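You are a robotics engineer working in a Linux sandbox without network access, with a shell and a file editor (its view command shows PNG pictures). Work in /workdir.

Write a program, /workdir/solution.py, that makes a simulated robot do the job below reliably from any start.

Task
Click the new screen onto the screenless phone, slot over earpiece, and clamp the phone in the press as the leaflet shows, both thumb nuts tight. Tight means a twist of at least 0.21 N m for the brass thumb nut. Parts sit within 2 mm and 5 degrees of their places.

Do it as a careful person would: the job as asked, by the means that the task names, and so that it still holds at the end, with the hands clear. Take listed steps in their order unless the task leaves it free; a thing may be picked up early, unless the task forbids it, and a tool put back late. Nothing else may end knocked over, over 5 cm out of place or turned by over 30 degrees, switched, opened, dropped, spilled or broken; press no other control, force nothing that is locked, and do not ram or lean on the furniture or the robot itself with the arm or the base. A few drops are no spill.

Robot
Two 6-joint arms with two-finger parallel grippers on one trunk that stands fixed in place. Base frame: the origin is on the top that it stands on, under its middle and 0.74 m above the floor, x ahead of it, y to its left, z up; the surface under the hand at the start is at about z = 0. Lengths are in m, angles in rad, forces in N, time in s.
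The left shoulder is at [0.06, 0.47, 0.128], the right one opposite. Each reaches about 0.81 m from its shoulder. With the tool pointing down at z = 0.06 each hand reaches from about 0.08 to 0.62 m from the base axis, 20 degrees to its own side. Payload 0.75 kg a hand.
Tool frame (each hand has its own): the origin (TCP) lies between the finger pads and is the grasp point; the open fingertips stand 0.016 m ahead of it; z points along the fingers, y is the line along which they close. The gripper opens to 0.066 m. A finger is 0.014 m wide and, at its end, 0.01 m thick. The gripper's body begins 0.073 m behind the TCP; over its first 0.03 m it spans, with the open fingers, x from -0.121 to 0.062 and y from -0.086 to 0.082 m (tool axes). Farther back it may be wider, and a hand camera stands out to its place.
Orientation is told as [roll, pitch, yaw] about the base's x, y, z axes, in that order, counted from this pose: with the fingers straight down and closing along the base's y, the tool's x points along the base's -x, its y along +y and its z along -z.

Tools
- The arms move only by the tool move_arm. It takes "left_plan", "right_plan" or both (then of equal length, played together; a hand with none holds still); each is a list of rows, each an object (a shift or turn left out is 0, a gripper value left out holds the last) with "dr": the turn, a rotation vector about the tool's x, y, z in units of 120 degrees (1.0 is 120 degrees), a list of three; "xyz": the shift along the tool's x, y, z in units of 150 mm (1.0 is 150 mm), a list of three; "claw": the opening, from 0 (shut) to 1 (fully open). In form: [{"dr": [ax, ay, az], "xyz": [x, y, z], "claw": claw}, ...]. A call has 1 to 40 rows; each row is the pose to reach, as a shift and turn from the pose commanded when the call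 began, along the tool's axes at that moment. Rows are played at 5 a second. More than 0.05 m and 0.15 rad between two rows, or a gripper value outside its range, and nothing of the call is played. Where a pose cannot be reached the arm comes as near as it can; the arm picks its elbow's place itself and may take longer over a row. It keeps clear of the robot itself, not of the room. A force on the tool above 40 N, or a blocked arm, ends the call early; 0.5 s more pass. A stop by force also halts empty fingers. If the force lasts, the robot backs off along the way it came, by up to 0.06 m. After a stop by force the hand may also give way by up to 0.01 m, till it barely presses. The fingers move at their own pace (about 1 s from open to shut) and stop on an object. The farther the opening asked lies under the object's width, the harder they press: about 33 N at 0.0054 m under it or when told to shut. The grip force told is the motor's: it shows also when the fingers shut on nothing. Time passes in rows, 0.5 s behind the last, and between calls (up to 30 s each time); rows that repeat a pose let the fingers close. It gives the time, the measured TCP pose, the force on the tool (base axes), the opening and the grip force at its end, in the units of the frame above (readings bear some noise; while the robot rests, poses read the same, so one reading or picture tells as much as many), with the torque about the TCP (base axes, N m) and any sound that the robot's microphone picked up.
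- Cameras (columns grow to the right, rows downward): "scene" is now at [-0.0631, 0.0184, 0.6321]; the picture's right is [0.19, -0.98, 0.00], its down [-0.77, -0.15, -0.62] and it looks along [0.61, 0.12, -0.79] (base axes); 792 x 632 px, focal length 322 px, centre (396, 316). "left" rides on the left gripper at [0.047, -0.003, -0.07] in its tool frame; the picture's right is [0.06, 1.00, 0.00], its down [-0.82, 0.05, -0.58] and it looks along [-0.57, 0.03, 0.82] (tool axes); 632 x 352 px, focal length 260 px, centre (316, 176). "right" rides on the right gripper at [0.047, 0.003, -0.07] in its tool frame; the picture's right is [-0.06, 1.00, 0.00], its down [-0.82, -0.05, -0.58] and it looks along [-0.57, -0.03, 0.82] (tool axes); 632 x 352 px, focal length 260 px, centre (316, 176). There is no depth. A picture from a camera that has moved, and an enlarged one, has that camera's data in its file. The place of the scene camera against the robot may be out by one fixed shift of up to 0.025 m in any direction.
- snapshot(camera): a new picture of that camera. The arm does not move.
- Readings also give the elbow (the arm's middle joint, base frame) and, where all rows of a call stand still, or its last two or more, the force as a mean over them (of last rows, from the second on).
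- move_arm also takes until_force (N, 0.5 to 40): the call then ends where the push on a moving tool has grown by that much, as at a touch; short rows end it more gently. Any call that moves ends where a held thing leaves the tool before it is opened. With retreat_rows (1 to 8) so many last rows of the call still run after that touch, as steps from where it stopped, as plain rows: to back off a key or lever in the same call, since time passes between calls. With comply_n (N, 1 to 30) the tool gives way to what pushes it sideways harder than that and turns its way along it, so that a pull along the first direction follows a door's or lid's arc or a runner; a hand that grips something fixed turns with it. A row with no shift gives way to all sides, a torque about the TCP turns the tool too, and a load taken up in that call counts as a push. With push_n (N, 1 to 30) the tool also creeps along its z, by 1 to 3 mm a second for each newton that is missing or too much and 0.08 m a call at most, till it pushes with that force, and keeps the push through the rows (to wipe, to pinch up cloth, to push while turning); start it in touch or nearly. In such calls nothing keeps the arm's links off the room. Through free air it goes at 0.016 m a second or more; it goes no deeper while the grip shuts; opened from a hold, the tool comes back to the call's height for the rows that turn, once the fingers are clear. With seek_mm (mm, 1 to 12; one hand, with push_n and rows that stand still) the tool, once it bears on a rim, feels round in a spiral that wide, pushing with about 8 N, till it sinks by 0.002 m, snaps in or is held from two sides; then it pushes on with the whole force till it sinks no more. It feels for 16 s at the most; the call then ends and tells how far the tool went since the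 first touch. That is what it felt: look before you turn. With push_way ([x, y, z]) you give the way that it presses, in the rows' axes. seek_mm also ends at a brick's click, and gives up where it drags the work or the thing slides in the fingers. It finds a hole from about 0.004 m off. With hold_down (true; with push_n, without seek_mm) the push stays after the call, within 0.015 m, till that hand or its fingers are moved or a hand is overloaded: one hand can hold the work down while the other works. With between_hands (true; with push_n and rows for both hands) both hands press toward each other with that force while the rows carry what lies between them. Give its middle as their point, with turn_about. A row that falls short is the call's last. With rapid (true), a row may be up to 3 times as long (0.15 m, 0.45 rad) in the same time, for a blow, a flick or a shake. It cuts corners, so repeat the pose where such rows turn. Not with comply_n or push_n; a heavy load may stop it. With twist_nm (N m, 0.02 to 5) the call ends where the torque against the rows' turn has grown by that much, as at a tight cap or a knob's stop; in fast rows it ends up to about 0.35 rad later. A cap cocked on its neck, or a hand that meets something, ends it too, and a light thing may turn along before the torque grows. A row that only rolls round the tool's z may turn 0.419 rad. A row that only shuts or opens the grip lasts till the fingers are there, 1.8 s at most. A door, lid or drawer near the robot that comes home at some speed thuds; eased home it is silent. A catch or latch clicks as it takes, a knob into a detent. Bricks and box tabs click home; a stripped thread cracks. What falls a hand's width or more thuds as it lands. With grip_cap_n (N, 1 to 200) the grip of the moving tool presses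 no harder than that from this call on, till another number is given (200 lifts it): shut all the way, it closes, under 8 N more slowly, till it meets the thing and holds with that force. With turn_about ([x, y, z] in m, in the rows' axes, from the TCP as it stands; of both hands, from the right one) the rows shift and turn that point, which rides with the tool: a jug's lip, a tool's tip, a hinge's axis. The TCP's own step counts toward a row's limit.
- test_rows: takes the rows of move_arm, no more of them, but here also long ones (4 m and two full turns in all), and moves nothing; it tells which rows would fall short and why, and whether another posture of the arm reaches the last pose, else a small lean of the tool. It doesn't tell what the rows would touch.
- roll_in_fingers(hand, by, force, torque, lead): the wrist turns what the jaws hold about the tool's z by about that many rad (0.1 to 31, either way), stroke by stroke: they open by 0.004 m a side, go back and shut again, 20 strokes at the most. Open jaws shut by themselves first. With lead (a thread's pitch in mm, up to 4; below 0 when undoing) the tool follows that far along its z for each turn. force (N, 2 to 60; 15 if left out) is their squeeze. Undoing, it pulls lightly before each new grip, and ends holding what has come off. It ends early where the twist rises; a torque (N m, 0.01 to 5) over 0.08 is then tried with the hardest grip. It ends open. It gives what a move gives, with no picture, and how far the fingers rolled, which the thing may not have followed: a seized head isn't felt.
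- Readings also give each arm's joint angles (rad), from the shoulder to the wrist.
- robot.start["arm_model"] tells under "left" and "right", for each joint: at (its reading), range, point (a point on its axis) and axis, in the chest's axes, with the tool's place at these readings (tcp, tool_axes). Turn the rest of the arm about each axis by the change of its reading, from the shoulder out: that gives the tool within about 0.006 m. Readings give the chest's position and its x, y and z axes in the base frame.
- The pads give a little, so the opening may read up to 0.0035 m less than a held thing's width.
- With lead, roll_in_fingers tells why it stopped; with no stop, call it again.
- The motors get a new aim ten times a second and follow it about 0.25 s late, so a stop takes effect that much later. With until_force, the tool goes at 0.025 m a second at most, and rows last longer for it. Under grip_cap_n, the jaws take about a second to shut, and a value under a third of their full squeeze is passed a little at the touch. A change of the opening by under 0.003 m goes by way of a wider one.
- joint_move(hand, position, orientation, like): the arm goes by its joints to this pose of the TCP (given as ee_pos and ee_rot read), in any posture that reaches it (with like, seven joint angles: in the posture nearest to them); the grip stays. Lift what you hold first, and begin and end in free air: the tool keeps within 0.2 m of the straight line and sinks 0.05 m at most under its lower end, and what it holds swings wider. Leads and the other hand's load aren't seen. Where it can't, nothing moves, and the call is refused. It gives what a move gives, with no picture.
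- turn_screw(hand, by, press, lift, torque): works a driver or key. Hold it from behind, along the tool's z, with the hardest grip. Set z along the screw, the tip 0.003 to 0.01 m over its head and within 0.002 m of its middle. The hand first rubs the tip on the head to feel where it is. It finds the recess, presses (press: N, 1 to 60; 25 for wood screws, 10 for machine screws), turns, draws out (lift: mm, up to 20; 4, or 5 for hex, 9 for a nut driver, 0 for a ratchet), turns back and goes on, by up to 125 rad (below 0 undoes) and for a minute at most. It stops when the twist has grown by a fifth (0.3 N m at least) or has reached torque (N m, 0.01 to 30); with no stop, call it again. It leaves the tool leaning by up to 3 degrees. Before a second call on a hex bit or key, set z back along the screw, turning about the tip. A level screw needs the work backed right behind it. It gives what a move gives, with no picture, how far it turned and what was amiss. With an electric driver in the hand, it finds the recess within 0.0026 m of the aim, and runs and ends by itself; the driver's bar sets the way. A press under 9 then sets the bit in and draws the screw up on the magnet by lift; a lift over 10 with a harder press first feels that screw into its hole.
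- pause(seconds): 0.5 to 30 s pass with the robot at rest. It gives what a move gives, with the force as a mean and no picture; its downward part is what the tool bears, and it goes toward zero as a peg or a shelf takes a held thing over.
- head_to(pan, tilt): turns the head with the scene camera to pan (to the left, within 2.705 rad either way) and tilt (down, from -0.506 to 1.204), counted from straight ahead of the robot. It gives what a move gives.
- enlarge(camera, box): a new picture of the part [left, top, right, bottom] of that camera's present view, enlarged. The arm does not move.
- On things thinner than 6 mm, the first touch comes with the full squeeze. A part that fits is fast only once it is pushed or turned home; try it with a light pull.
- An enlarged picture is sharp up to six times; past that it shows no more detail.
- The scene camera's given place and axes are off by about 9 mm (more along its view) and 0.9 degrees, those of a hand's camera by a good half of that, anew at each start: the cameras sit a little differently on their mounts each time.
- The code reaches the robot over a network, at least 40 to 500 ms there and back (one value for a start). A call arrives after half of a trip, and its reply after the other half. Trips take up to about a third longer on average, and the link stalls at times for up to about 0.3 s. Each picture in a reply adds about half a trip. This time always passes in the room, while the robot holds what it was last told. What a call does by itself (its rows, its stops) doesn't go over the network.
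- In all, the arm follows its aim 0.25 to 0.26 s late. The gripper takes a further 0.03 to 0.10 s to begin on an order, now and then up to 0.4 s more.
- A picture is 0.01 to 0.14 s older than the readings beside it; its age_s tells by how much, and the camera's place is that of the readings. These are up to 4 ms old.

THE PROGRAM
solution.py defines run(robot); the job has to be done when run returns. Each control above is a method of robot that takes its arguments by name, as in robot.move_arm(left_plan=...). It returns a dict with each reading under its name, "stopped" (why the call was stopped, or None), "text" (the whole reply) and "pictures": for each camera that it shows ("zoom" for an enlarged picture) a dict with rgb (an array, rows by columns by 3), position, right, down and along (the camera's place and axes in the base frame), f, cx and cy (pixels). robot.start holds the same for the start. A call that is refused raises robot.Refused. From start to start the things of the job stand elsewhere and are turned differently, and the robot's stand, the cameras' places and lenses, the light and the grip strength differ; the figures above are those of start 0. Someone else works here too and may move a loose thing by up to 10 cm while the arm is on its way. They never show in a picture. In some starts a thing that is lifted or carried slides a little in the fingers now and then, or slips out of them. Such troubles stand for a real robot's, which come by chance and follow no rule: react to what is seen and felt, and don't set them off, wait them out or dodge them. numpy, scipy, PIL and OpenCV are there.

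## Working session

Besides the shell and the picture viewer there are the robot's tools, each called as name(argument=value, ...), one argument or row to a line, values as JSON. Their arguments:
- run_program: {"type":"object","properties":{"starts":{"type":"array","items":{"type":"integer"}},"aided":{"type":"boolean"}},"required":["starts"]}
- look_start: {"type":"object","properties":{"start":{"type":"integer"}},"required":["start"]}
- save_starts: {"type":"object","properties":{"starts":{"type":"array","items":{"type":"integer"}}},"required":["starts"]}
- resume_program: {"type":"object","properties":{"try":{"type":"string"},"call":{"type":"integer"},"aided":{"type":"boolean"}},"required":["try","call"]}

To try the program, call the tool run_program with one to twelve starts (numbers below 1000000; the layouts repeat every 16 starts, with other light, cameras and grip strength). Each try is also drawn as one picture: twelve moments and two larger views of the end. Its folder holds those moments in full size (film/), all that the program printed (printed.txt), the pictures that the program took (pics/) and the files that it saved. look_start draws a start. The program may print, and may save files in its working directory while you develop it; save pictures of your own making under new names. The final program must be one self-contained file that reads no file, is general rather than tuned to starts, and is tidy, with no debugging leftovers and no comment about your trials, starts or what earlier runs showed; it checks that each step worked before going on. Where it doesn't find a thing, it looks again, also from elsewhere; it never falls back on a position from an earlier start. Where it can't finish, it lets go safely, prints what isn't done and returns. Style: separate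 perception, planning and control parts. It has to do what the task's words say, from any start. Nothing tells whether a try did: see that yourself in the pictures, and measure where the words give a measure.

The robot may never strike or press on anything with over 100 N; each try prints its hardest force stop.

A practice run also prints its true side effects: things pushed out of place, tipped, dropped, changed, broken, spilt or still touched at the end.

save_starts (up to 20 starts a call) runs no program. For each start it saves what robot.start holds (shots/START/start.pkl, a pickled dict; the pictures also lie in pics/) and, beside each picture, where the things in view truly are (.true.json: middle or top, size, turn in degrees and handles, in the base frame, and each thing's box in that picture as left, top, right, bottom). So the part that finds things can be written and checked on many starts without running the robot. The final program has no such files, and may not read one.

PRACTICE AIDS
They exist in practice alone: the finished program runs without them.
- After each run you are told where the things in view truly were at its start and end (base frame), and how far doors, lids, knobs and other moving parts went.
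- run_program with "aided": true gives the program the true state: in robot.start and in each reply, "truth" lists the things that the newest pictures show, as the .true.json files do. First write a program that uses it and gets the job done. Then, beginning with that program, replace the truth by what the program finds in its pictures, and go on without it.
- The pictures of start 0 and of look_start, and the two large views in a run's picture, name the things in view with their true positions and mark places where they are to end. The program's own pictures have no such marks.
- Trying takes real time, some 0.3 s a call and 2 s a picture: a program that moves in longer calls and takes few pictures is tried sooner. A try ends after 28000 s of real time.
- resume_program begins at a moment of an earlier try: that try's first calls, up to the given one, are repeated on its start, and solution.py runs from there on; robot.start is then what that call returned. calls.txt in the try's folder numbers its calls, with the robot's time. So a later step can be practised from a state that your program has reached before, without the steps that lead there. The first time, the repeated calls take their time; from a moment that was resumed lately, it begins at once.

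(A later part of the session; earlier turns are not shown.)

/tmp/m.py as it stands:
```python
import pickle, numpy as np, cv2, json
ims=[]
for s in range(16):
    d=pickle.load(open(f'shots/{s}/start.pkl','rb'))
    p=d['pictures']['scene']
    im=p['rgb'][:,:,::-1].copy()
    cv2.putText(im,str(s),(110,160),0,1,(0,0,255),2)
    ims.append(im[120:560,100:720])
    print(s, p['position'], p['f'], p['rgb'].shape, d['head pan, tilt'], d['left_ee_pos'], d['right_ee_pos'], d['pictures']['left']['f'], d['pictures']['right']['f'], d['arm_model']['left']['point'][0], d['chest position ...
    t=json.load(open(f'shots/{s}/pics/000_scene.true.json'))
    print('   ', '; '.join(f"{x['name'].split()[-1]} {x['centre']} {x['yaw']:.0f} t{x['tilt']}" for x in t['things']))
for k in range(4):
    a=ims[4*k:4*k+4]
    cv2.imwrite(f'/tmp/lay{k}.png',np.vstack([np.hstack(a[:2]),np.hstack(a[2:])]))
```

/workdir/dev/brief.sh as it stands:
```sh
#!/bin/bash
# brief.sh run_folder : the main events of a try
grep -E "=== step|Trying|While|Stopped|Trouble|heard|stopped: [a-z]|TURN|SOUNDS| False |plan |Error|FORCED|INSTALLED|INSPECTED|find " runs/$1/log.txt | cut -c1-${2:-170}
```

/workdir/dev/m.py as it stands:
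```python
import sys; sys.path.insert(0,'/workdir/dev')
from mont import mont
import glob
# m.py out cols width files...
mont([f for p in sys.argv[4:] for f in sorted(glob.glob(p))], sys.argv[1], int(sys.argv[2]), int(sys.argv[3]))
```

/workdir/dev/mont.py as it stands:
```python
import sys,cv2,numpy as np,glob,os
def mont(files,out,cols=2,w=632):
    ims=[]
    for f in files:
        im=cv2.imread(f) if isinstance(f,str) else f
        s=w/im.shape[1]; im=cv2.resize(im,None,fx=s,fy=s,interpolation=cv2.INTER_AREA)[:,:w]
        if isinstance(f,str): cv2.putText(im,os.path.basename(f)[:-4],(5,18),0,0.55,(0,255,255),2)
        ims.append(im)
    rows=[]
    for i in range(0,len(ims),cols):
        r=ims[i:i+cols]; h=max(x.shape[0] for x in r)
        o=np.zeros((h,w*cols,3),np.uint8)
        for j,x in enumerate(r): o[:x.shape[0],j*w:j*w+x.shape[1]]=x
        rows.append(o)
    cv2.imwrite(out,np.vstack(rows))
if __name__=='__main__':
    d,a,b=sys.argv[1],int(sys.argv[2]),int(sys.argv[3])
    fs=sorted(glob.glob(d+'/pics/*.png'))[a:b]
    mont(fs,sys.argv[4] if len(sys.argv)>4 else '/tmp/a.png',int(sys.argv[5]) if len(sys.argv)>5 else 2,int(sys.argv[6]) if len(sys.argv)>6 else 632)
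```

```bash
cd /workdir; dev/brief.sh 055_start602 200 | head -150
```

```text
[  0    4s] === step 0 look at the bench
[  5   31s] find mould True (218.6 176.4 12.4 | -17.5 0.9 3.2) f.mould:0.99/225
[  6   42s] find plate True (395.1 350.8 12.3 | 1.3 -0.4 80.0) f.plate:1.00/152
[  7   48s] find pad True (313.8 365.0 14.0 | 1.0 -0.3 79.9) f.pad:0.95/152
[  8   75s] find screen True (208.2 -214.4 15.9 | -0.8 0.0 -111.7) f.screen:1.00/156
[  9   85s] find phone True (130.0 -184.0 14.0 | -0.9 0.0 -111.7) f.phone:0.95/222
[ 10   92s] find nut True (377.4 108.8 -0.2 | 0.1 1.0 0.0) f.nut:1.00/82
[ 11   95s] find nut True (386.1 -167.8 -2.0 | 0.4 0.9 0.0) f.nut:1.00/81
[ 13  110s] === step 1 put the mould on the studs
[ 13  110s] plan mould ('1.27', 'left', 'grasp', '(4.0 0.0 16.2 | 0.0 0.0 0.0)', 'goal', '(314.6 61.3 14.0 | 0.0 0.0 -90.6)')
[ 41  185s] === step 2 lay the phone in the mould
[ 41  185s] plan phone ('1.77', 'right', 'grasp', '(1.6 -0.0 13.4 | 0.0 -20.0 180.0)', 'goal', '(314.1 60.9 22.0 | 0.0 0.0 -90.5)')
[ 68  268s] === step 3 lay the screen on the phone
[ 68  269s] plan screen ('1.83', 'right', 'grasp', '(1.6 -0.0 11.4 | 0.0 -20.0 180.0)', 'goal', '(314.5 61.0 28.5 | 0.0 0.0 -90.5)')
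[ 91  327s] === step 4 click the screen on
[ 98  349s]     move_arm stopped: None ['heard: snap']
[ 99  351s]     move_arm stopped: None ['heard: pop']
[106  365s]     move_arm stopped: None ['heard: snap']
[109  373s] === step 5 lay the pad on
[109  373s] plan pad ('0.59', 'left', 'grasp', '(4.0 0.0 12.3 | 0.0 0.0 0.0)', 'goal', '(314.6 61.3 29.5 | 0.0 0.0 -90.6)')
[137  435s] === step 6 lay the plate on
[137  435s] plan plate ('1.06', 'left', 'grasp', '(4.0 0.0 13.3 | 0.0 0.0 0.0)', 'goal', '(314.6 61.3 37.5 | 0.0 0.0 -90.6)')
[162  507s] === step 7 run the nuts down
[162  508s] plan nut ('0.27', 'left', 'grasp', '(0.0 0.0 17.8 | 0.0 0.0 0.0)', 'goal', '(315.4 145.3 55.0 | 0.0 0.0 -15.6)')
[162  509s] plan nut ('0.54', 'right', 'grasp', '(0.0 0.0 17.8 | 0.0 0.0 0.0)', 'goal', '(313.7 -22.7 55.0 | 0.0 0.0 29.4)')
[162  510s] plan nut ('1.25', 'left', 'grasp', '(-2.7 0.0 19.1 | 0.0 -10.0 0.0)', 'goal', '(313.7 -22.7 55.0 | 0.0 0.0 -45.6)')
[162  510s] plan nut ('4.82', 'right', 'grasp', '(-7.9 0.0 20.1 | 0.0 -30.0 0.0)', 'goal', '(315.4 145.3 55.0 | 0.0 0.0 74.4)')
[162  511s] plan nut ('0.27', 'left', 'grasp', '(0.0 0.0 17.8 | 0.0 0.0 0.0)', 'goal', '(315.4 145.3 55.0 | 0.0 0.0 -15.6)')
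[220  647s] plan nut ('0.54', 'right', 'grasp', '(0.0 0.0 17.8 | 0.0 0.0 0.0)', 'goal', '(313.7 -22.7 55.0 | 0.0 0.0 29.4)')
[280  788s] === step 8 tighten the nuts
[288  799s] TURN 1 (1.2, False) 0.02 S z 48.10
[300  822s] TURN 0 (1.2, False) 0.04 S z 48.11
[309  837s] TURN 1 (0.4, False) 0.05 S z 48.10
[320  854s] TURN 0 (0.8, False) 0.07 S z 48.11
[331  872s] TURN 1 (0.8, False) 0.03 S z 48.10
[341  887s] TURN 0 (0.8, False) 0.00 S z 48.11
[352  904s] TURN 1 (0.8, False) 0.04 S z 48.10
[365  926s] TURN 0 (0.8, False) 0.07 S z 48.11
[376  949s] TURN 1 (0.8, False) 0.08 S z 48.10
[392  977s]     move_arm stopped: None ['heard: pop']
[394  981s] TURN 0 (0.8, False) 0.02 p z 48.11
[401  995s]     move_arm stopped: None ['heard: snap']
[414 1017s] TURN 1 (0.8, False) 0.10 S z 48.10
[435 1053s] TURN 0 (0.8, False) 0.24 S z 48.11
[455 1085s] TURN 1 (0.8, False) 0.14 S z 48.10
[477 1140s] TURN 0 (0.8, False) 0.31 S z 48.11
[501 1203s] TURN 1 (0.8, True) 0.18 S z 48.10
[525 1259s] TURN 0 (0.8, True) 0.20 S z 48.11
[542 1287s] TURN 1 (0.8, False) 0.35 S z 48.10
[564 1323s] TURN 0 (0.8, False) 0.18 S z 48.11
[584 1355s] TURN 1 (0.8, False) 0.10 S z 48.10
[604 1387s] TURN 0 (0.8, False) 0.04 S z 48.11
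[624 1424s] TURN 1 (0.8, False) 0.14 S z 48.10
[644 1457s] TURN 0 (0.8, False) -0.01 S z 48.11
[666 1510s] TURN 1 (0.8, False) 0.21 S z 48.10
[688 1570s] TURN 0 (0.8, False) 0.03 S z 48.11
[718 1656s] TURN 1 (1.6, False) 0.32 S z 48.10
[742 1707s] TURN 0 (1.6, False) 0.17 S z 48.11
[752 1731s] TURN 1 (1.6, False) 0.35 S z 48.10
[768 1760s] TURN 0 (1.6, False) 0.36 S z 48.11
[798 1808s] TURN 1 (1.6, False) 0.26 S z 48.10
[830 1855s] TURN 0 (1.6, False) 0.23 S z 48.11
[844 1880s] TURN 1 (1.6, True) 0.35 S z 48.10
[877 1941s] TURN 0 (1.6, True) 0.27 S z 48.11
[903 2029s] TURN 1 (1.6, False) 0.11 S z 48.10
[934 2151s] TURN 0 (1.6, False) 0.34 S z 48.11
[966 2208s] TURN 1 (1.6, False) 0.00 S z 48.10
[997 2255s] TURN 0 (1.6, False) 0.31 S z 48.11
[1029 2304s] TURN 1 (1.6, False) 0.01 S z 48.10
[1060 2350s] TURN 0 (1.6, False) 0.23 S z 48.11
[1093 2404s] TURN 1 (1.6, False) 0.10 S z 48.10
[1125 2459s] TURN 0 (1.6, False) 0.11 S z 48.11
[1160 2515s] TURN 1 (1.6, False) 0.10 S z 48.10
[1175 2539s] TURN 0 (1.6, False) 0.36 S z 48.11
[1207 2595s] TURN 1 (1.6, False) 0.14 S z 48.10
[1239 2648s] TURN 0 (1.6, False) -0.00 S z 48.11
    _say('=== step', k, name); step(); _save(job, k + 1)
    raise Trouble('a nut does not come tight')
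<run_path>.Trouble: a nut does not come tight
[1242 2653s] SOUNDS ['snap', 'pop', 'snap', 'pop', 'snap'] calls 1242 real 2653
```

View /workdir/runs/055_start605/film.png

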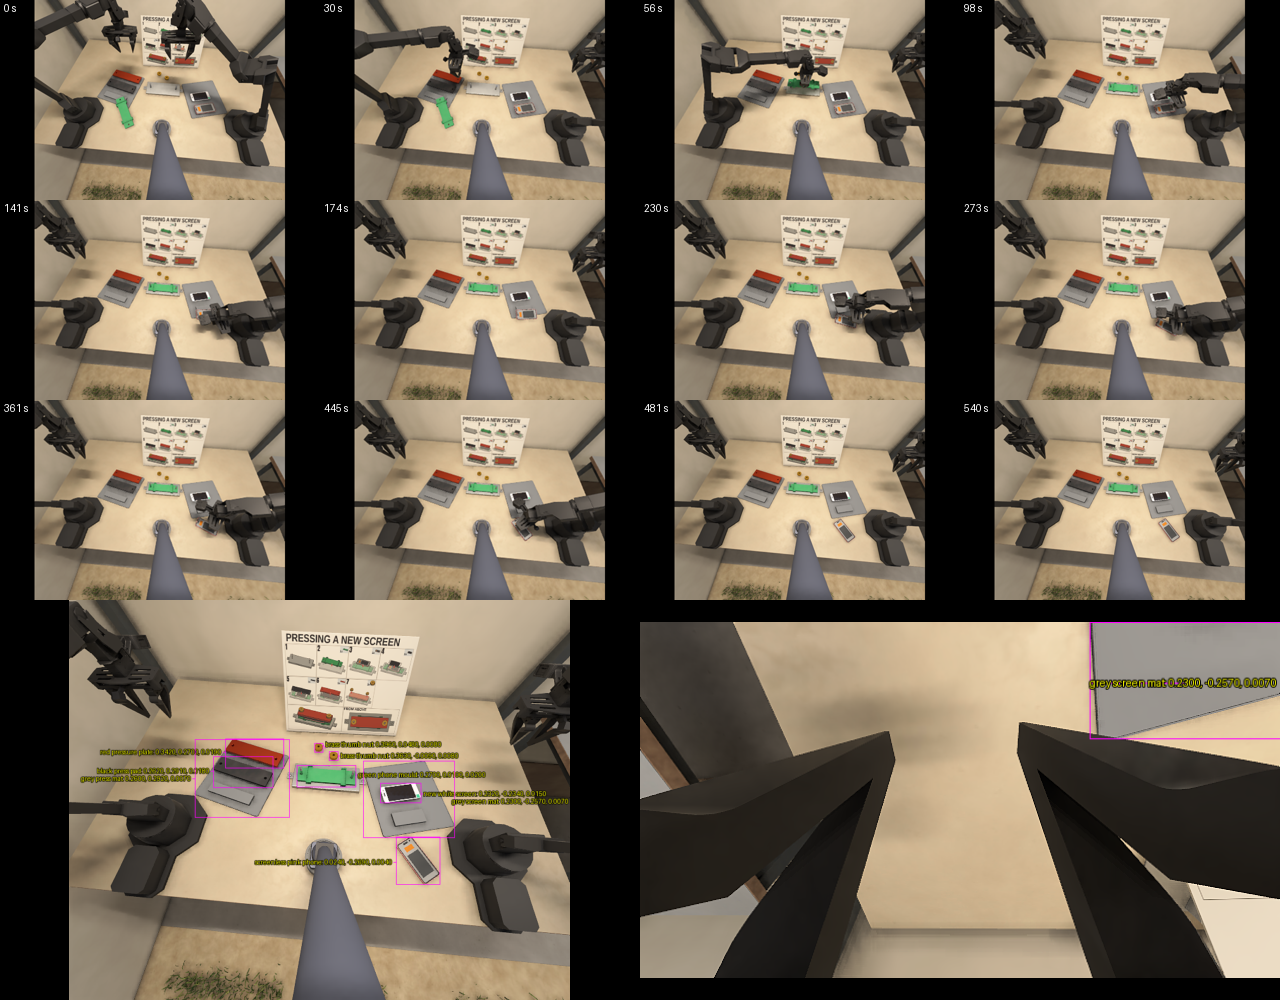

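```bash
cd /workdir; python3 dev/m.py /tmp/a.png 2 900 runs/055_start605/fit_039_part.jpg runs/055_start605/fit_049_part.jpg runs/055_start605/fit_047_stack.jpg runs/055_start605/fit_071_part.jpg; grep -n -A1 -E "part phone|stack phone" runs/055_start605/log.txt | cut -c1-220 | head -40; sed -n '/^\[ 35 /,/^\[ 44 /p' runs/055_start605/log.txt | cut -c1-250
```

```text
60:[ 39  183s] part phone False {} hand moved (0.00 0.00 0.00 | 0.00 0.00 0.00) err (0.00 0.00 0.00 | 0.00 0.00 0.00)
61-[ 39  183s]        c.phone:0.97/170
--
68:[ 47  213s] stack phone False {} hand moved (0.00 0.00 0.00 | 0.00 0.00 0.00) err (0.00 0.00 0.00 | 0.00 0.00 0.00)
69-[ 47  213s]        c.press:0.78/28 c.mould:0.95/45 c.phone:0.97/170 f.phone:0.98/178
--
73:[ 49  219s] part phone False {} hand moved (0.00 0.00 0.00 | 0.00 0.00 0.00) err (0.00 0.00 0.00 | 0.00 0.00 0.00)
74-[ 49  219s]        c.phone:0.97/195
--
81:[ 57  255s] stack phone False {} hand moved (0.00 0.00 0.00 | 0.00 0.00 0.00) err (0.00 0.00 0.00 | 0.00 0.00 0.00)
82-[ 57  255s]        c.press:0.81/28 c.mould:0.93/45 c.phone:0.97/169 f.phone:0.96/178
--
96:[ 69  310s] stack phone False {} hand moved (0.00 0.00 0.00 | 0.00 0.00 0.00) err (0.00 0.00 0.00 | 0.00 0.00 0.00)
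97-[ 69  310s]        c.press:0.98/22 c.mould:0.92/29 c.phone:0.90/166 f.phone:0.98/172
--
101:[ 71  317s] part phone False {} hand moved (0.00 0.00 0.00 | 0.00 0.00 0.00) err (0.00 0.00 0.00 | 0.00 0.00 0.00)
102-[ 71  317s]        c.phone:0.98/135
--
109:[ 79  350s] stack phone False {} hand moved (0.00 0.00 0.00 | 0.00 0.00 0.00) err (0.00 0.00 0.00 | 0.00 0.00 0.00)
110-[ 79  350s]        c.press:0.91/22 c.mould:0.93/32 c.phone:0.90/165 f.phone:0.99/174
--
124:[ 93  406s] stack phone False {} hand moved (0.00 0.00 0.00 | 0.00 0.00 0.00) err (0.00 0.00 0.00 | 0.00 0.00 0.00)
125-[ 93  406s]        c.press:0.90/47 c.mould:1.00/27 c.phone:0.99/146 f.phone:0.92/167
--
129:[ 95  411s] part phone False {} hand moved (0.00 0.00 0.00 | 0.00 0.00 0.00) err (0.00 0.00 0.00 | 0.00 0.00 0.00)
130-[ 95  411s]        c.phone:0.98/128
--
137:[105  449s] stack phone False {} hand moved (0.00 0.00 0.00 | 0.00 0.00 0.00) err (0.00 0.00 0.00 | 0.00 0.00 0.00)
138-[105  449s]        c.press:0.93/45 c.mould:0.96/32 c.phone:0.98/146 f.phone:0.92/166
--
152:[120  521s] stack phone False {} hand moved (0.00 0.00 0.00 | 0.00 0.00 0.00) err (0.00 0.00 0.00 | 0.00 0.00 0.00)
153-[120  521s]        c.press:0.92/48 c.phone:0.96/137 f.phone:0.95/163
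--
157:[122  526s] part phone False {} hand moved (0.00 0.00 0.00 | 0.00 0.00 0.00) err (0.00 0.00 0.00 | 0.00 0.00 0.00)
158-[122  526s]        c.phone:0.98/134
--
165:[132  559s] stack phone False {} hand moved (0.00 0.00 0.00 | 0.00 0.00 0.00) err (0.00 0.00 0.00 | 0.00 0.00 0.00)
166-[132  559s]        c.press:0.93/46 c.phone:0.95/137 f.phone:0.96/160
--
170:[134  564s] part phone False {} hand moved (0.00 0.00 0.00 | 0.00 0.00 0.00) err (0.00 0.00 0.00 | 0.00 0.00 0.00)
[ 35  169s] stack mould True {} hand moved (-0.41 -0.45 0.03 | 0.38 -0.00 -0.16) err (0.55 3.86 -1.21 | 1.71 -2.62 -3.30)
[ 35  169s]        c.press:0.89/100 c.mould:0.96/96 f.press:0.91/230 f.mould:0.98/192
[ 35  169s]        part moved (-0.26 -0.12 -0.22 | 0.21 -0.04 0.13) in press (0.5 0.2 13.8 | 0.1 0.1 -179.7) in hand (-5.6 -0.1 -50.9 | -0.2 -0.0 0.1)
[ 35  169s] === saved state 2 at call 35
[ 35  169s] === step 2 lay the phone in the mould
[ 35  169s] plan phone ('0.76', 'right', 'grasp', '(-2.6 0.0 12.0 | 0.0 -5.0 180.0)', 'goal', '(277.9 14.4 22.0 | 0.0 0.0 -88.4)')
[ 36  174s]     l travel/park 25 rows; at (300.3 469.3 220.4 | -0.1 -0.1 0.1) lag [ 0.5 -0.1 -1.3  2.4  0.1  2.8] F [1.3, 0.3, 0.4] Tz 0.01 gap 58.1
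[ 38  180s]     r travel/pick 24 rows; at (162.9 -249.8 86.6 | 0.0 -5.1 105.3) lag [-1.9  1.9 -3.9  1.7  0.9 -4.9] F [0.3, 1.6, -0.2] Tz 0.03 gap 66.0
[ 39  183s] part phone False {} hand moved (0.00 0.00 0.00 | 0.00 0.00 0.00) err (0.00 0.00 0.00 | 0.00 0.00 0.00)
[ 39  183s]        c.phone:0.97/170
[ 39  183s]        tip in part [-0.73  0.89 56.51]
[ 39  183s] Trying again: the phone is not where it was.
[ 40  184s]     r grip/open_hands/back_out 1 rows; at (162.9 -249.9 86.5 | -0.0 -5.1 105.3) lag [-2.1  1.8 -3.4  1.7  0.6 -5.2] F [1.1, 1.9, -0.4] Tz 0.03 gap 66.0
[ 41  188s]     r travel/park 23 rows; at (300.2 -470.5 221.0 | -0.1 -0.3 -0.1) lag [-0.8 -2.8 -1.1 -1.  -1.2  1.2] F [1.9, 0.4, 1.0] Tz 0.01 gap 66.0
[ 44  199s] find phone True (163.8 -254.1 12.2 | 0.0 0.1 -74.8) f.phone:0.99/222
```

View /tmp/a.png

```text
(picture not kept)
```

```bash
cd /workdir; awk '/^\[(4[1-9][0-9]|5[0-9][0-9]) /' runs/055_start602/log.txt | grep -E "twist|TURN|heard" | cut -c1-120 | head -130
```

```text
[410 1011s]       twist 0.05 wound 0.768 lag 0.012 Tz 0.06
[411 1012s]       twist 0.02 wound 0.852 lag 0.008 Tz 0.02
[412 1014s]       twist 0.10 wound 0.922 lag 0.018 Tz 0.11
[414 1017s] TURN 1 (0.8, False) 0.10 S z 48.10
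[422 1030s]       twist 0.07 wound -0.143 lag 0.013 Tz 0.09
[423 1032s]       twist 0.27 wound 0.105 lag 0.035 Tz 0.29
[424 1034s]       twist 0.34 wound 0.176 lag 0.044 Tz 0.35
[425 1036s]       twist 0.32 wound 0.260 lag 0.040 Tz 0.34
[426 1037s]       twist 0.24 wound 0.346 lag 0.034 Tz 0.25
[427 1039s]       twist 0.19 wound 0.435 lag 0.025 Tz 0.21
[428 1041s]       twist 0.13 wound 0.521 lag 0.019 Tz 0.14
[429 1042s]       twist 0.05 wound 0.612 lag 0.008 Tz 0.08
[430 1044s]       twist 0.12 wound 0.681 lag 0.019 Tz 0.13
[431 1046s]       twist 0.27 wound 0.742 lag 0.038 Tz 0.28
[432 1048s]       twist 0.29 wound 0.819 lag 0.041 Tz 0.29
[433 1051s]       twist 0.24 wound 0.907 lag 0.033 Tz 0.26
[435 1053s] TURN 0 (0.8, False) 0.24 S z 48.11
[442 1065s]       twist 0.03 wound -0.140 lag 0.010 Tz 0.02
[443 1067s]       twist 0.30 wound 0.096 lag 0.044 Tz 0.29
[444 1068s]       twist 0.24 wound 0.191 lag 0.029 Tz 0.28
[445 1070s]       twist 0.24 wound 0.270 lag 0.030 Tz 0.27
[446 1071s]       twist 0.18 wound 0.357 lag 0.023 Tz 0.21
[447 1073s]       twist 0.09 wound 0.443 lag 0.017 Tz 0.09
[448 1074s]       twist 0.09 wound 0.525 lag 0.015 Tz 0.10
[449 1076s]       twist 0.07 wound 0.605 lag 0.015 Tz 0.07
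[450 1078s]       twist 0.28 wound 0.663 lag 0.037 Tz 0.30
[451 1079s]       twist 0.26 wound 0.748 lag 0.032 Tz 0.29
[452 1081s]       twist 0.17 wound 0.833 lag 0.027 Tz 0.17
[453 1083s]       twist 0.14 wound 0.915 lag 0.025 Tz 0.12
[455 1085s] TURN 1 (0.8, False) 0.14 S z 48.10
[462 1100s]       twist 0.30 wound -0.170 lag 0.040 Tz 0.31
[463 1102s]       twist 0.23 wound -0.082 lag 0.032 Tz 0.23
[464 1105s]       twist 0.15 wound 0.011 lag 0.019 Tz 0.19
[465 1107s]       twist 0.15 wound 0.090 lag 0.020 Tz 0.18
[466 1110s]       twist 0.07 wound 0.178 lag 0.012 Tz 0.09
[467 1113s]       twist 0.09 wound 0.251 lag 0.019 Tz 0.07
[468 1116s]       twist 0.22 wound 0.316 lag 0.034 Tz 0.20
[469 1118s]       twist 0.29 wound 0.388 lag 0.042 Tz 0.28
[470 1121s]       twist 0.22 wound 0.479 lag 0.031 Tz 0.23
[471 1124s]       twist 0.17 wound 0.563 lag 0.027 Tz 0.15
[472 1127s]       twist 0.12 wound 0.648 lag 0.022 Tz 0.11
[473 1129s]       twist 0.06 wound 0.733 lag 0.017 Tz 0.03
[474 1132s]       twist 0.16 wound 0.806 lag 0.024 Tz 0.16
[475 1134s]       twist 0.31 wound 0.868 lag 0.042 Tz 0.31
[477 1140s] TURN 0 (0.8, False) 0.31 S z 48.11
[486 1173s]       twist 0.31 wound -0.173 lag 0.043 Tz 0.31
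[487 1175s]       twist 0.23 wound -0.080 lag 0.030 Tz 0.26
[488 1177s]       twist 0.23 wound -0.002 lag 0.032 Tz 0.23
[489 1178s]       twist 0.15 wound 0.089 lag 0.021 Tz 0.17
[490 1180s]       twist 0.08 wound 0.175 lag 0.015 Tz 0.08
[491 1182s]       twist -0.01 wound 0.264 lag 0.006 Tz -0.03
[492 1184s]       twist 0.15 wound 0.329 lag 0.021 Tz 0.17
[493 1186s]       twist 0.27 wound 0.394 lag 0.036 Tz 0.28
[494 1189s]       twist 0.22 wound 0.479 lag 0.031 Tz 0.22
[495 1191s]       twist 0.21 wound 0.563 lag 0.027 Tz 0.25
[496 1193s]       twist 0.12 wound 0.649 lag 0.021 Tz 0.11
[497 1195s]       twist 0.08 wound 0.737 lag 0.013 Tz 0.09
[498 1196s]       twist 0.01 wound 0.823 lag 0.007 Tz 0.01
[499 1198s]       twist 0.18 wound 0.880 lag 0.030 Tz 0.16
[501 1203s] TURN 1 (0.8, True) 0.18 S z 48.10
[510 1224s]       twist 0.31 wound -0.172 lag 0.042 Tz 0.32
[511 1227s]       twist 0.21 wound -0.080 lag 0.030 Tz 0.22
[512 1229s]       twist 0.16 wound 0.006 lag 0.024 Tz 0.17
[513 1231s]       twist 0.15 wound 0.082 lag 0.028 Tz 0.12
[514 1233s]       twist 0.06 wound 0.178 lag 0.012 Tz 0.08
[515 1235s]       twist 0.01 wound 0.262 lag 0.008 Tz 0.01
[516 1238s]       twist 0.17 wound 0.328 lag 0.022 Tz 0.21
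[517 1240s]       twist 0.32 wound 0.386 lag 0.044 Tz 0.32
[518 1243s]       twist 0.26 wound 0.473 lag 0.037 Tz 0.26
[519 1246s]       twist 0.21 wound 0.559 lag 0.031 Tz 0.21
[520 1248s]       twist 0.11 wound 0.651 lag 0.019 Tz 0.11
[521 1251s]       twist 0.10 wound 0.735 lag 0.015 Tz 0.13
[522 1254s]       twist 0.05 wound 0.818 lag 0.012 Tz 0.05
[523 1256s]       twist 0.20 wound 0.883 lag 0.027 Tz 0.22
[525 1259s] TURN 0 (0.8, True) 0.20 S z 48.11
[532 1271s]       twist 0.21 wound -0.160 lag 0.030 Tz 0.21
[533 1273s]       twist 0.31 wound -0.094 lag 0.044 Tz 0.29
[534 1275s]       twist 0.24 wound -0.005 lag 0.035 Tz 0.24
[535 1276s]       twist 0.17 wound 0.081 lag 0.029 Tz 0.14
[536 1278s]       twist 0.09 wound 0.174 lag 0.016 Tz 0.10
[537 1279s]       twist 0.06 wound 0.259 lag 0.011 Tz 0.08
[538 1280s]       twist 0.06 wound 0.338 lag 0.012 Tz 0.08
[539 1282s]       twist 0.21 wound 0.401 lag 0.029 Tz 0.22
[540 1284s]       twist 0.35 wound 0.462 lag 0.048 Tz 0.35
[542 1287s] TURN 1 (0.8, False) 0.35 S z 48.10
[549 1299s]       twist 0.21 wound -0.159 lag 0.029 Tz 0.22
[550 1301s]       twist 0.31 wound -0.092 lag 0.042 Tz 0.31
[551 1302s]       twist 0.22 wound 0.001 lag 0.029 Tz 0.24
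[552 1304s]       twist 0.21 wound 0.082 lag 0.028 Tz 0.23
[553 1305s]       twist 0.14 wound 0.171 lag 0.019 Tz 0.17
[554 1307s]       twist 0.02 wound 0.262 lag 0.008 Tz 0.02
[555 1308s]       twist 0.10 wound 0.335 lag 0.015 Tz 0.12
[556 1310s]       twist 0.24 wound 0.398 lag 0.032 Tz 0.26
[557 1312s]       twist 0.29 wound 0.472 lag 0.038 Tz 0.30
[558 1313s]       twist 0.21 wound 0.560 lag 0.030 Tz 0.22
[559 1315s]       twist 0.13 wound 0.649 lag 0.021 Tz 0.13
[560 1316s]       twist 0.13 wound 0.730 lag 0.020 Tz 0.13
[561 1318s]       twist -0.02 wound 0.827 lag 0.003 Tz -0.02
[562 1319s]       twist 0.18 wound 0.882 lag 0.028 Tz 0.17
[564 1323s] TURN 0 (0.8, False) 0.18 S z 48.11
[571 1334s]       twist 0.11 wound -0.148 lag 0.018 Tz 0.11
[572 1336s]       twist 0.30 wound 0.100 lag 0.040 Tz 0.32
[573 1337s]       twist 0.26 wound 0.184 lag 0.036 Tz 0.27
[574 1339s]       twist 0.18 wound 0.274 lag 0.026 Tz 0.19
[575 1341s]       twist 0.09 wound 0.366 lag 0.014 Tz 0.11
[576 1342s]       twist 0.05 wound 0.447 lag 0.013 Tz 0.05
[577 1344s]       twist 0.03 wound 0.530 lag 0.010 Tz 0.02
[578 1346s]       twist 0.21 wound 0.592 lag 0.028 Tz 0.24
[579 1347s]       twist 0.29 wound 0.663 lag 0.037 Tz 0.33
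[580 1349s]       twist 0.24 wound 0.748 lag 0.032 Tz 0.27
[581 1351s]       twist 0.16 wound 0.837 lag 0.023 Tz 0.17
[582 1352s]       twist 0.10 wound 0.919 lag 0.021 Tz 0.07
[584 1355s] TURN 1 (0.8, False) 0.10 S z 48.10
[591 1368s]       twist 0.15 wound -0.150 lag 0.020 Tz 0.17
[592 1370s]       twist 0.18 wound 0.115 lag 0.025 Tz 0.21
[593 1371s]       twist 0.15 wound 0.196 lag 0.024 Tz 0.14
[594 1373s]       twist 0.08 wound 0.288 lag 0.012 Tz 0.11
[595 1374s]       twist 0.04 wound 0.370 lag 0.010 Tz 0.05
[596 1376s]       twist 0.12 wound 0.441 lag 0.019 Tz 0.12
[597 1377s]       twist 0.29 wound 0.499 lag 0.041 Tz 0.28
[598 1379s]       twist 0.25 wound 0.585 lag 0.035 Tz 0.25
[599 1380s]       twist 0.20 wound 0.669 lag 0.031 Tz 0.19
```

```bash
cd /workdir; cat dev/off.py | head -60; cat /tmp/t403.py; grep -n "class ErrorMap\|class .*Error" -A40 src/e_control.py | head -80; grep -n "def is_within" -A4 src/*.py
```

```text
import sys; sys.path.insert(0,'/workdir/dev')
from util import *
import time, os
os.chdir('/tmp')
exec(srcs(*sorted(glob.glob('/workdir/src/*.py'))))
exec(open('/workdir/dev/debug.py').read())
def _say(*a): _print('[%.0fs]' % (_time.time()-_n['t0']), *a, flush=True)
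print=_print
class Fake:
    """answers pictures from a run's stored ones"""
    def __init__(s, run, scene, zooms):
        s.scene=load('/workdir/runs/%s/pics/%03d_scene'%(run,scene)); s.zooms=[load('/workdir/runs/%s/pics/%03d_zoom'%(run,k)) for k in zooms]
    def snapshot(s, camera): return {'pictures':{'scene':s.scene}}
    def enlarge(s, camera, box):
        c=np.array([(box[0]+box[2])/2,(box[1]+box[3])/2]); d=(c-[s.scene['cx'],s.scene['cy']])/s.scene['f']
        def off(z): return np.abs((d*z['f']+[z['cx'],z['cy']])/z['rgb'].shape[1::-1]-.5).max()
        z=min(s.zooms,key=off) if s.zooms else None
        return {'pictures':{'zoom':z if z is not None and off(z)<.42 else s.scene}}
def state(run,k,robot=None):
    job=_load('/workdir/runs/%s/state_%d.pkl'%(run,k),robot)
    for n in job.bench.nuts: n.shape=nut_shape()
    job.planner=Planner(job.bench,job.arms); job.handler=Handler(job.arms,job.bench,job.planner,job.clicked)
    for a in job.arms: a.hand.local=pose((0.3,a.chain.shoulder[1],0.22))@DOWN
    return job
def picmap(run):
    calls=[l.split() for l in open('/workdir/runs/%s/calls.txt'%run)]
    calls=[int(c[0]) for c in calls if c[-1] in ('snapshot','enlarge')]
    pics=[p for p in sorted(glob.glob('/workdir/runs/%s/pics/*.png'%run),key=lambda p:int(os.path.basename(p).split('_')[0])) if not os.path.basename(p).startswith('000')]
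    return dict(zip(calls,pics))
class Replay(Fake):
    """the scene picture before a call and the zooms since"""
    def __init__(s, run, call):
        m=picmap(run); k=max(c for c in m if c<=call and 'scene' in m[c])
        s.scene=load(m[k]); s.zooms=[load(m[c]) for c in m if k<c<=call and 'zoom' in m[c]]
exec(open('/workdir/dev/off.py').read())
import re
run='054_start403'; m=picmap(run); L=open('/workdir/runs/%s/log.txt'%run).read().split('\n')
def P(t):
    v=[float(x) for x in t.replace('|','').split()]
    return pose(np.array(v[:3])*MM, Rotation.from_euler('xyz',v[3:],degrees=True).as_rotvec())
class R:
    def snapshot(s,camera): return {'pictures':{camera:load(s.c)}}
    def enlarge(s,camera,box): return {'pictures':{'zoom':load(s.z)}}
r=R(); job=state(run,1,r); b=job.bench; arm=job.arms[0]; b.robot=r; arm.robot=r
arm.learn=lambda: None
for k,bl in zip((-1,1),arm.blades): bl.local=pose((0,k*0.0256,0))
def do(call,wide):
    at=[re.search(r'at \(([^)]*)\)',l).group(1) for l in L if re.search(r'\] +l ',l) and int(l[1:l.index(' ',4) if l[4]!=' ' else 4])<call][-1]
    ih=[re.search(r'in hand \(([^)]*)\)',l).group(1) for l in L if 'in hand' in l and int(l[1:5])<call][-1]
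    arm.hand.local=P(at)@DOWN; b.mould.parent=arm.hand; b.mould.local=DOWN@P(ih)
    r.c=m[call-1]; r.z=m[call]
    print('---',call,wide); b.sight_stack(arm,b.mould,wide)
for c in (27,31,35,63,66,69,73): do(c,True)
69:class HandError:
70-    """Learns how the true hand differs from its reading: by joint offsets, a shift, and a local rest."""
71-
72-    OFFSETS = np.array([0.012, 0.012, 0.012, 0.025, 0.025, 0.04])
73-    LOCAL, OLD, NEW = spread(2, 2, 0.7, 0.7), spread(1.5, 1.5, 0.6, 0.6), spread(0.02, 0.02, 0.01, 0.01)
74-
75-    def __init__(self, chain):
76-        self.chain = chain
77-        self.places, self.errors, self.weights = [], [], None
78-
79-    def describe(self, q):
80-        T, J = self.chain.forward(q)
81-        return q, np.c_[J * self.OFFSETS, np.vstack([T[:3, :3].T * 5 * MM, np.zeros((3, 3))])]
82-
83-    def covariance(self, a, b):
84-        return a[1] @ b[1].T + np.exp(-(norm(a[0] - b[0]) / 0.5) ** 2) * np.diag(self.LOCAL ** 2)
85-
86-    def learn(self, q, error):
87-        older = [k for k, place in enumerate(self.places) if norm(place[0] - q) > 0.06][-25:]
88-        self.places = [self.places[k] for k in older] + [self.describe(q)]
89-        self.errors = [self.errors[k] for k in older] + [error]
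90-        K = np.block([[self.covariance(a, b) for b in self.places] for a in self.places])
91-        noise = np.concatenate([self.OLD] * len(older) + [self.NEW])
92-        self.weights = np.linalg.solve(K + np.diag(noise ** 2), np.concatenate(self.errors))
93-
94-    def at(self, q):
95-        if not self.places:
96-            return np.zeros(6)
97-        here = self.describe(q)
98-        return np.hstack([self.covariance(here, place) for place in self.places]) @ self.weights
99-
100-
101-class Arm:
102-    """Moves one soft arm so that its true hand comes to the pose asked for.
103-
104-    The joints sag, stick and then jump. Each aim therefore leads its joint by
105-    the friction, and fine moves are repeated until the readings are right.
106-    """
107-
108-    JUMP, BIAS = 0.002, np.array([3, 6, 6, 5, 5, 4]) * 1e-3
109-    PUSHING = 18.0
src/a_head.py:86:def is_within(step, shift, turn):
src/a_head.py-87-    return norm(step[:3]) < shift and norm(step[3:]) < turn
src/a_head.py-88-
src/a_head.py-89-
src/a_head.py-90-def spread(xy, z, tilt, yaw):
```

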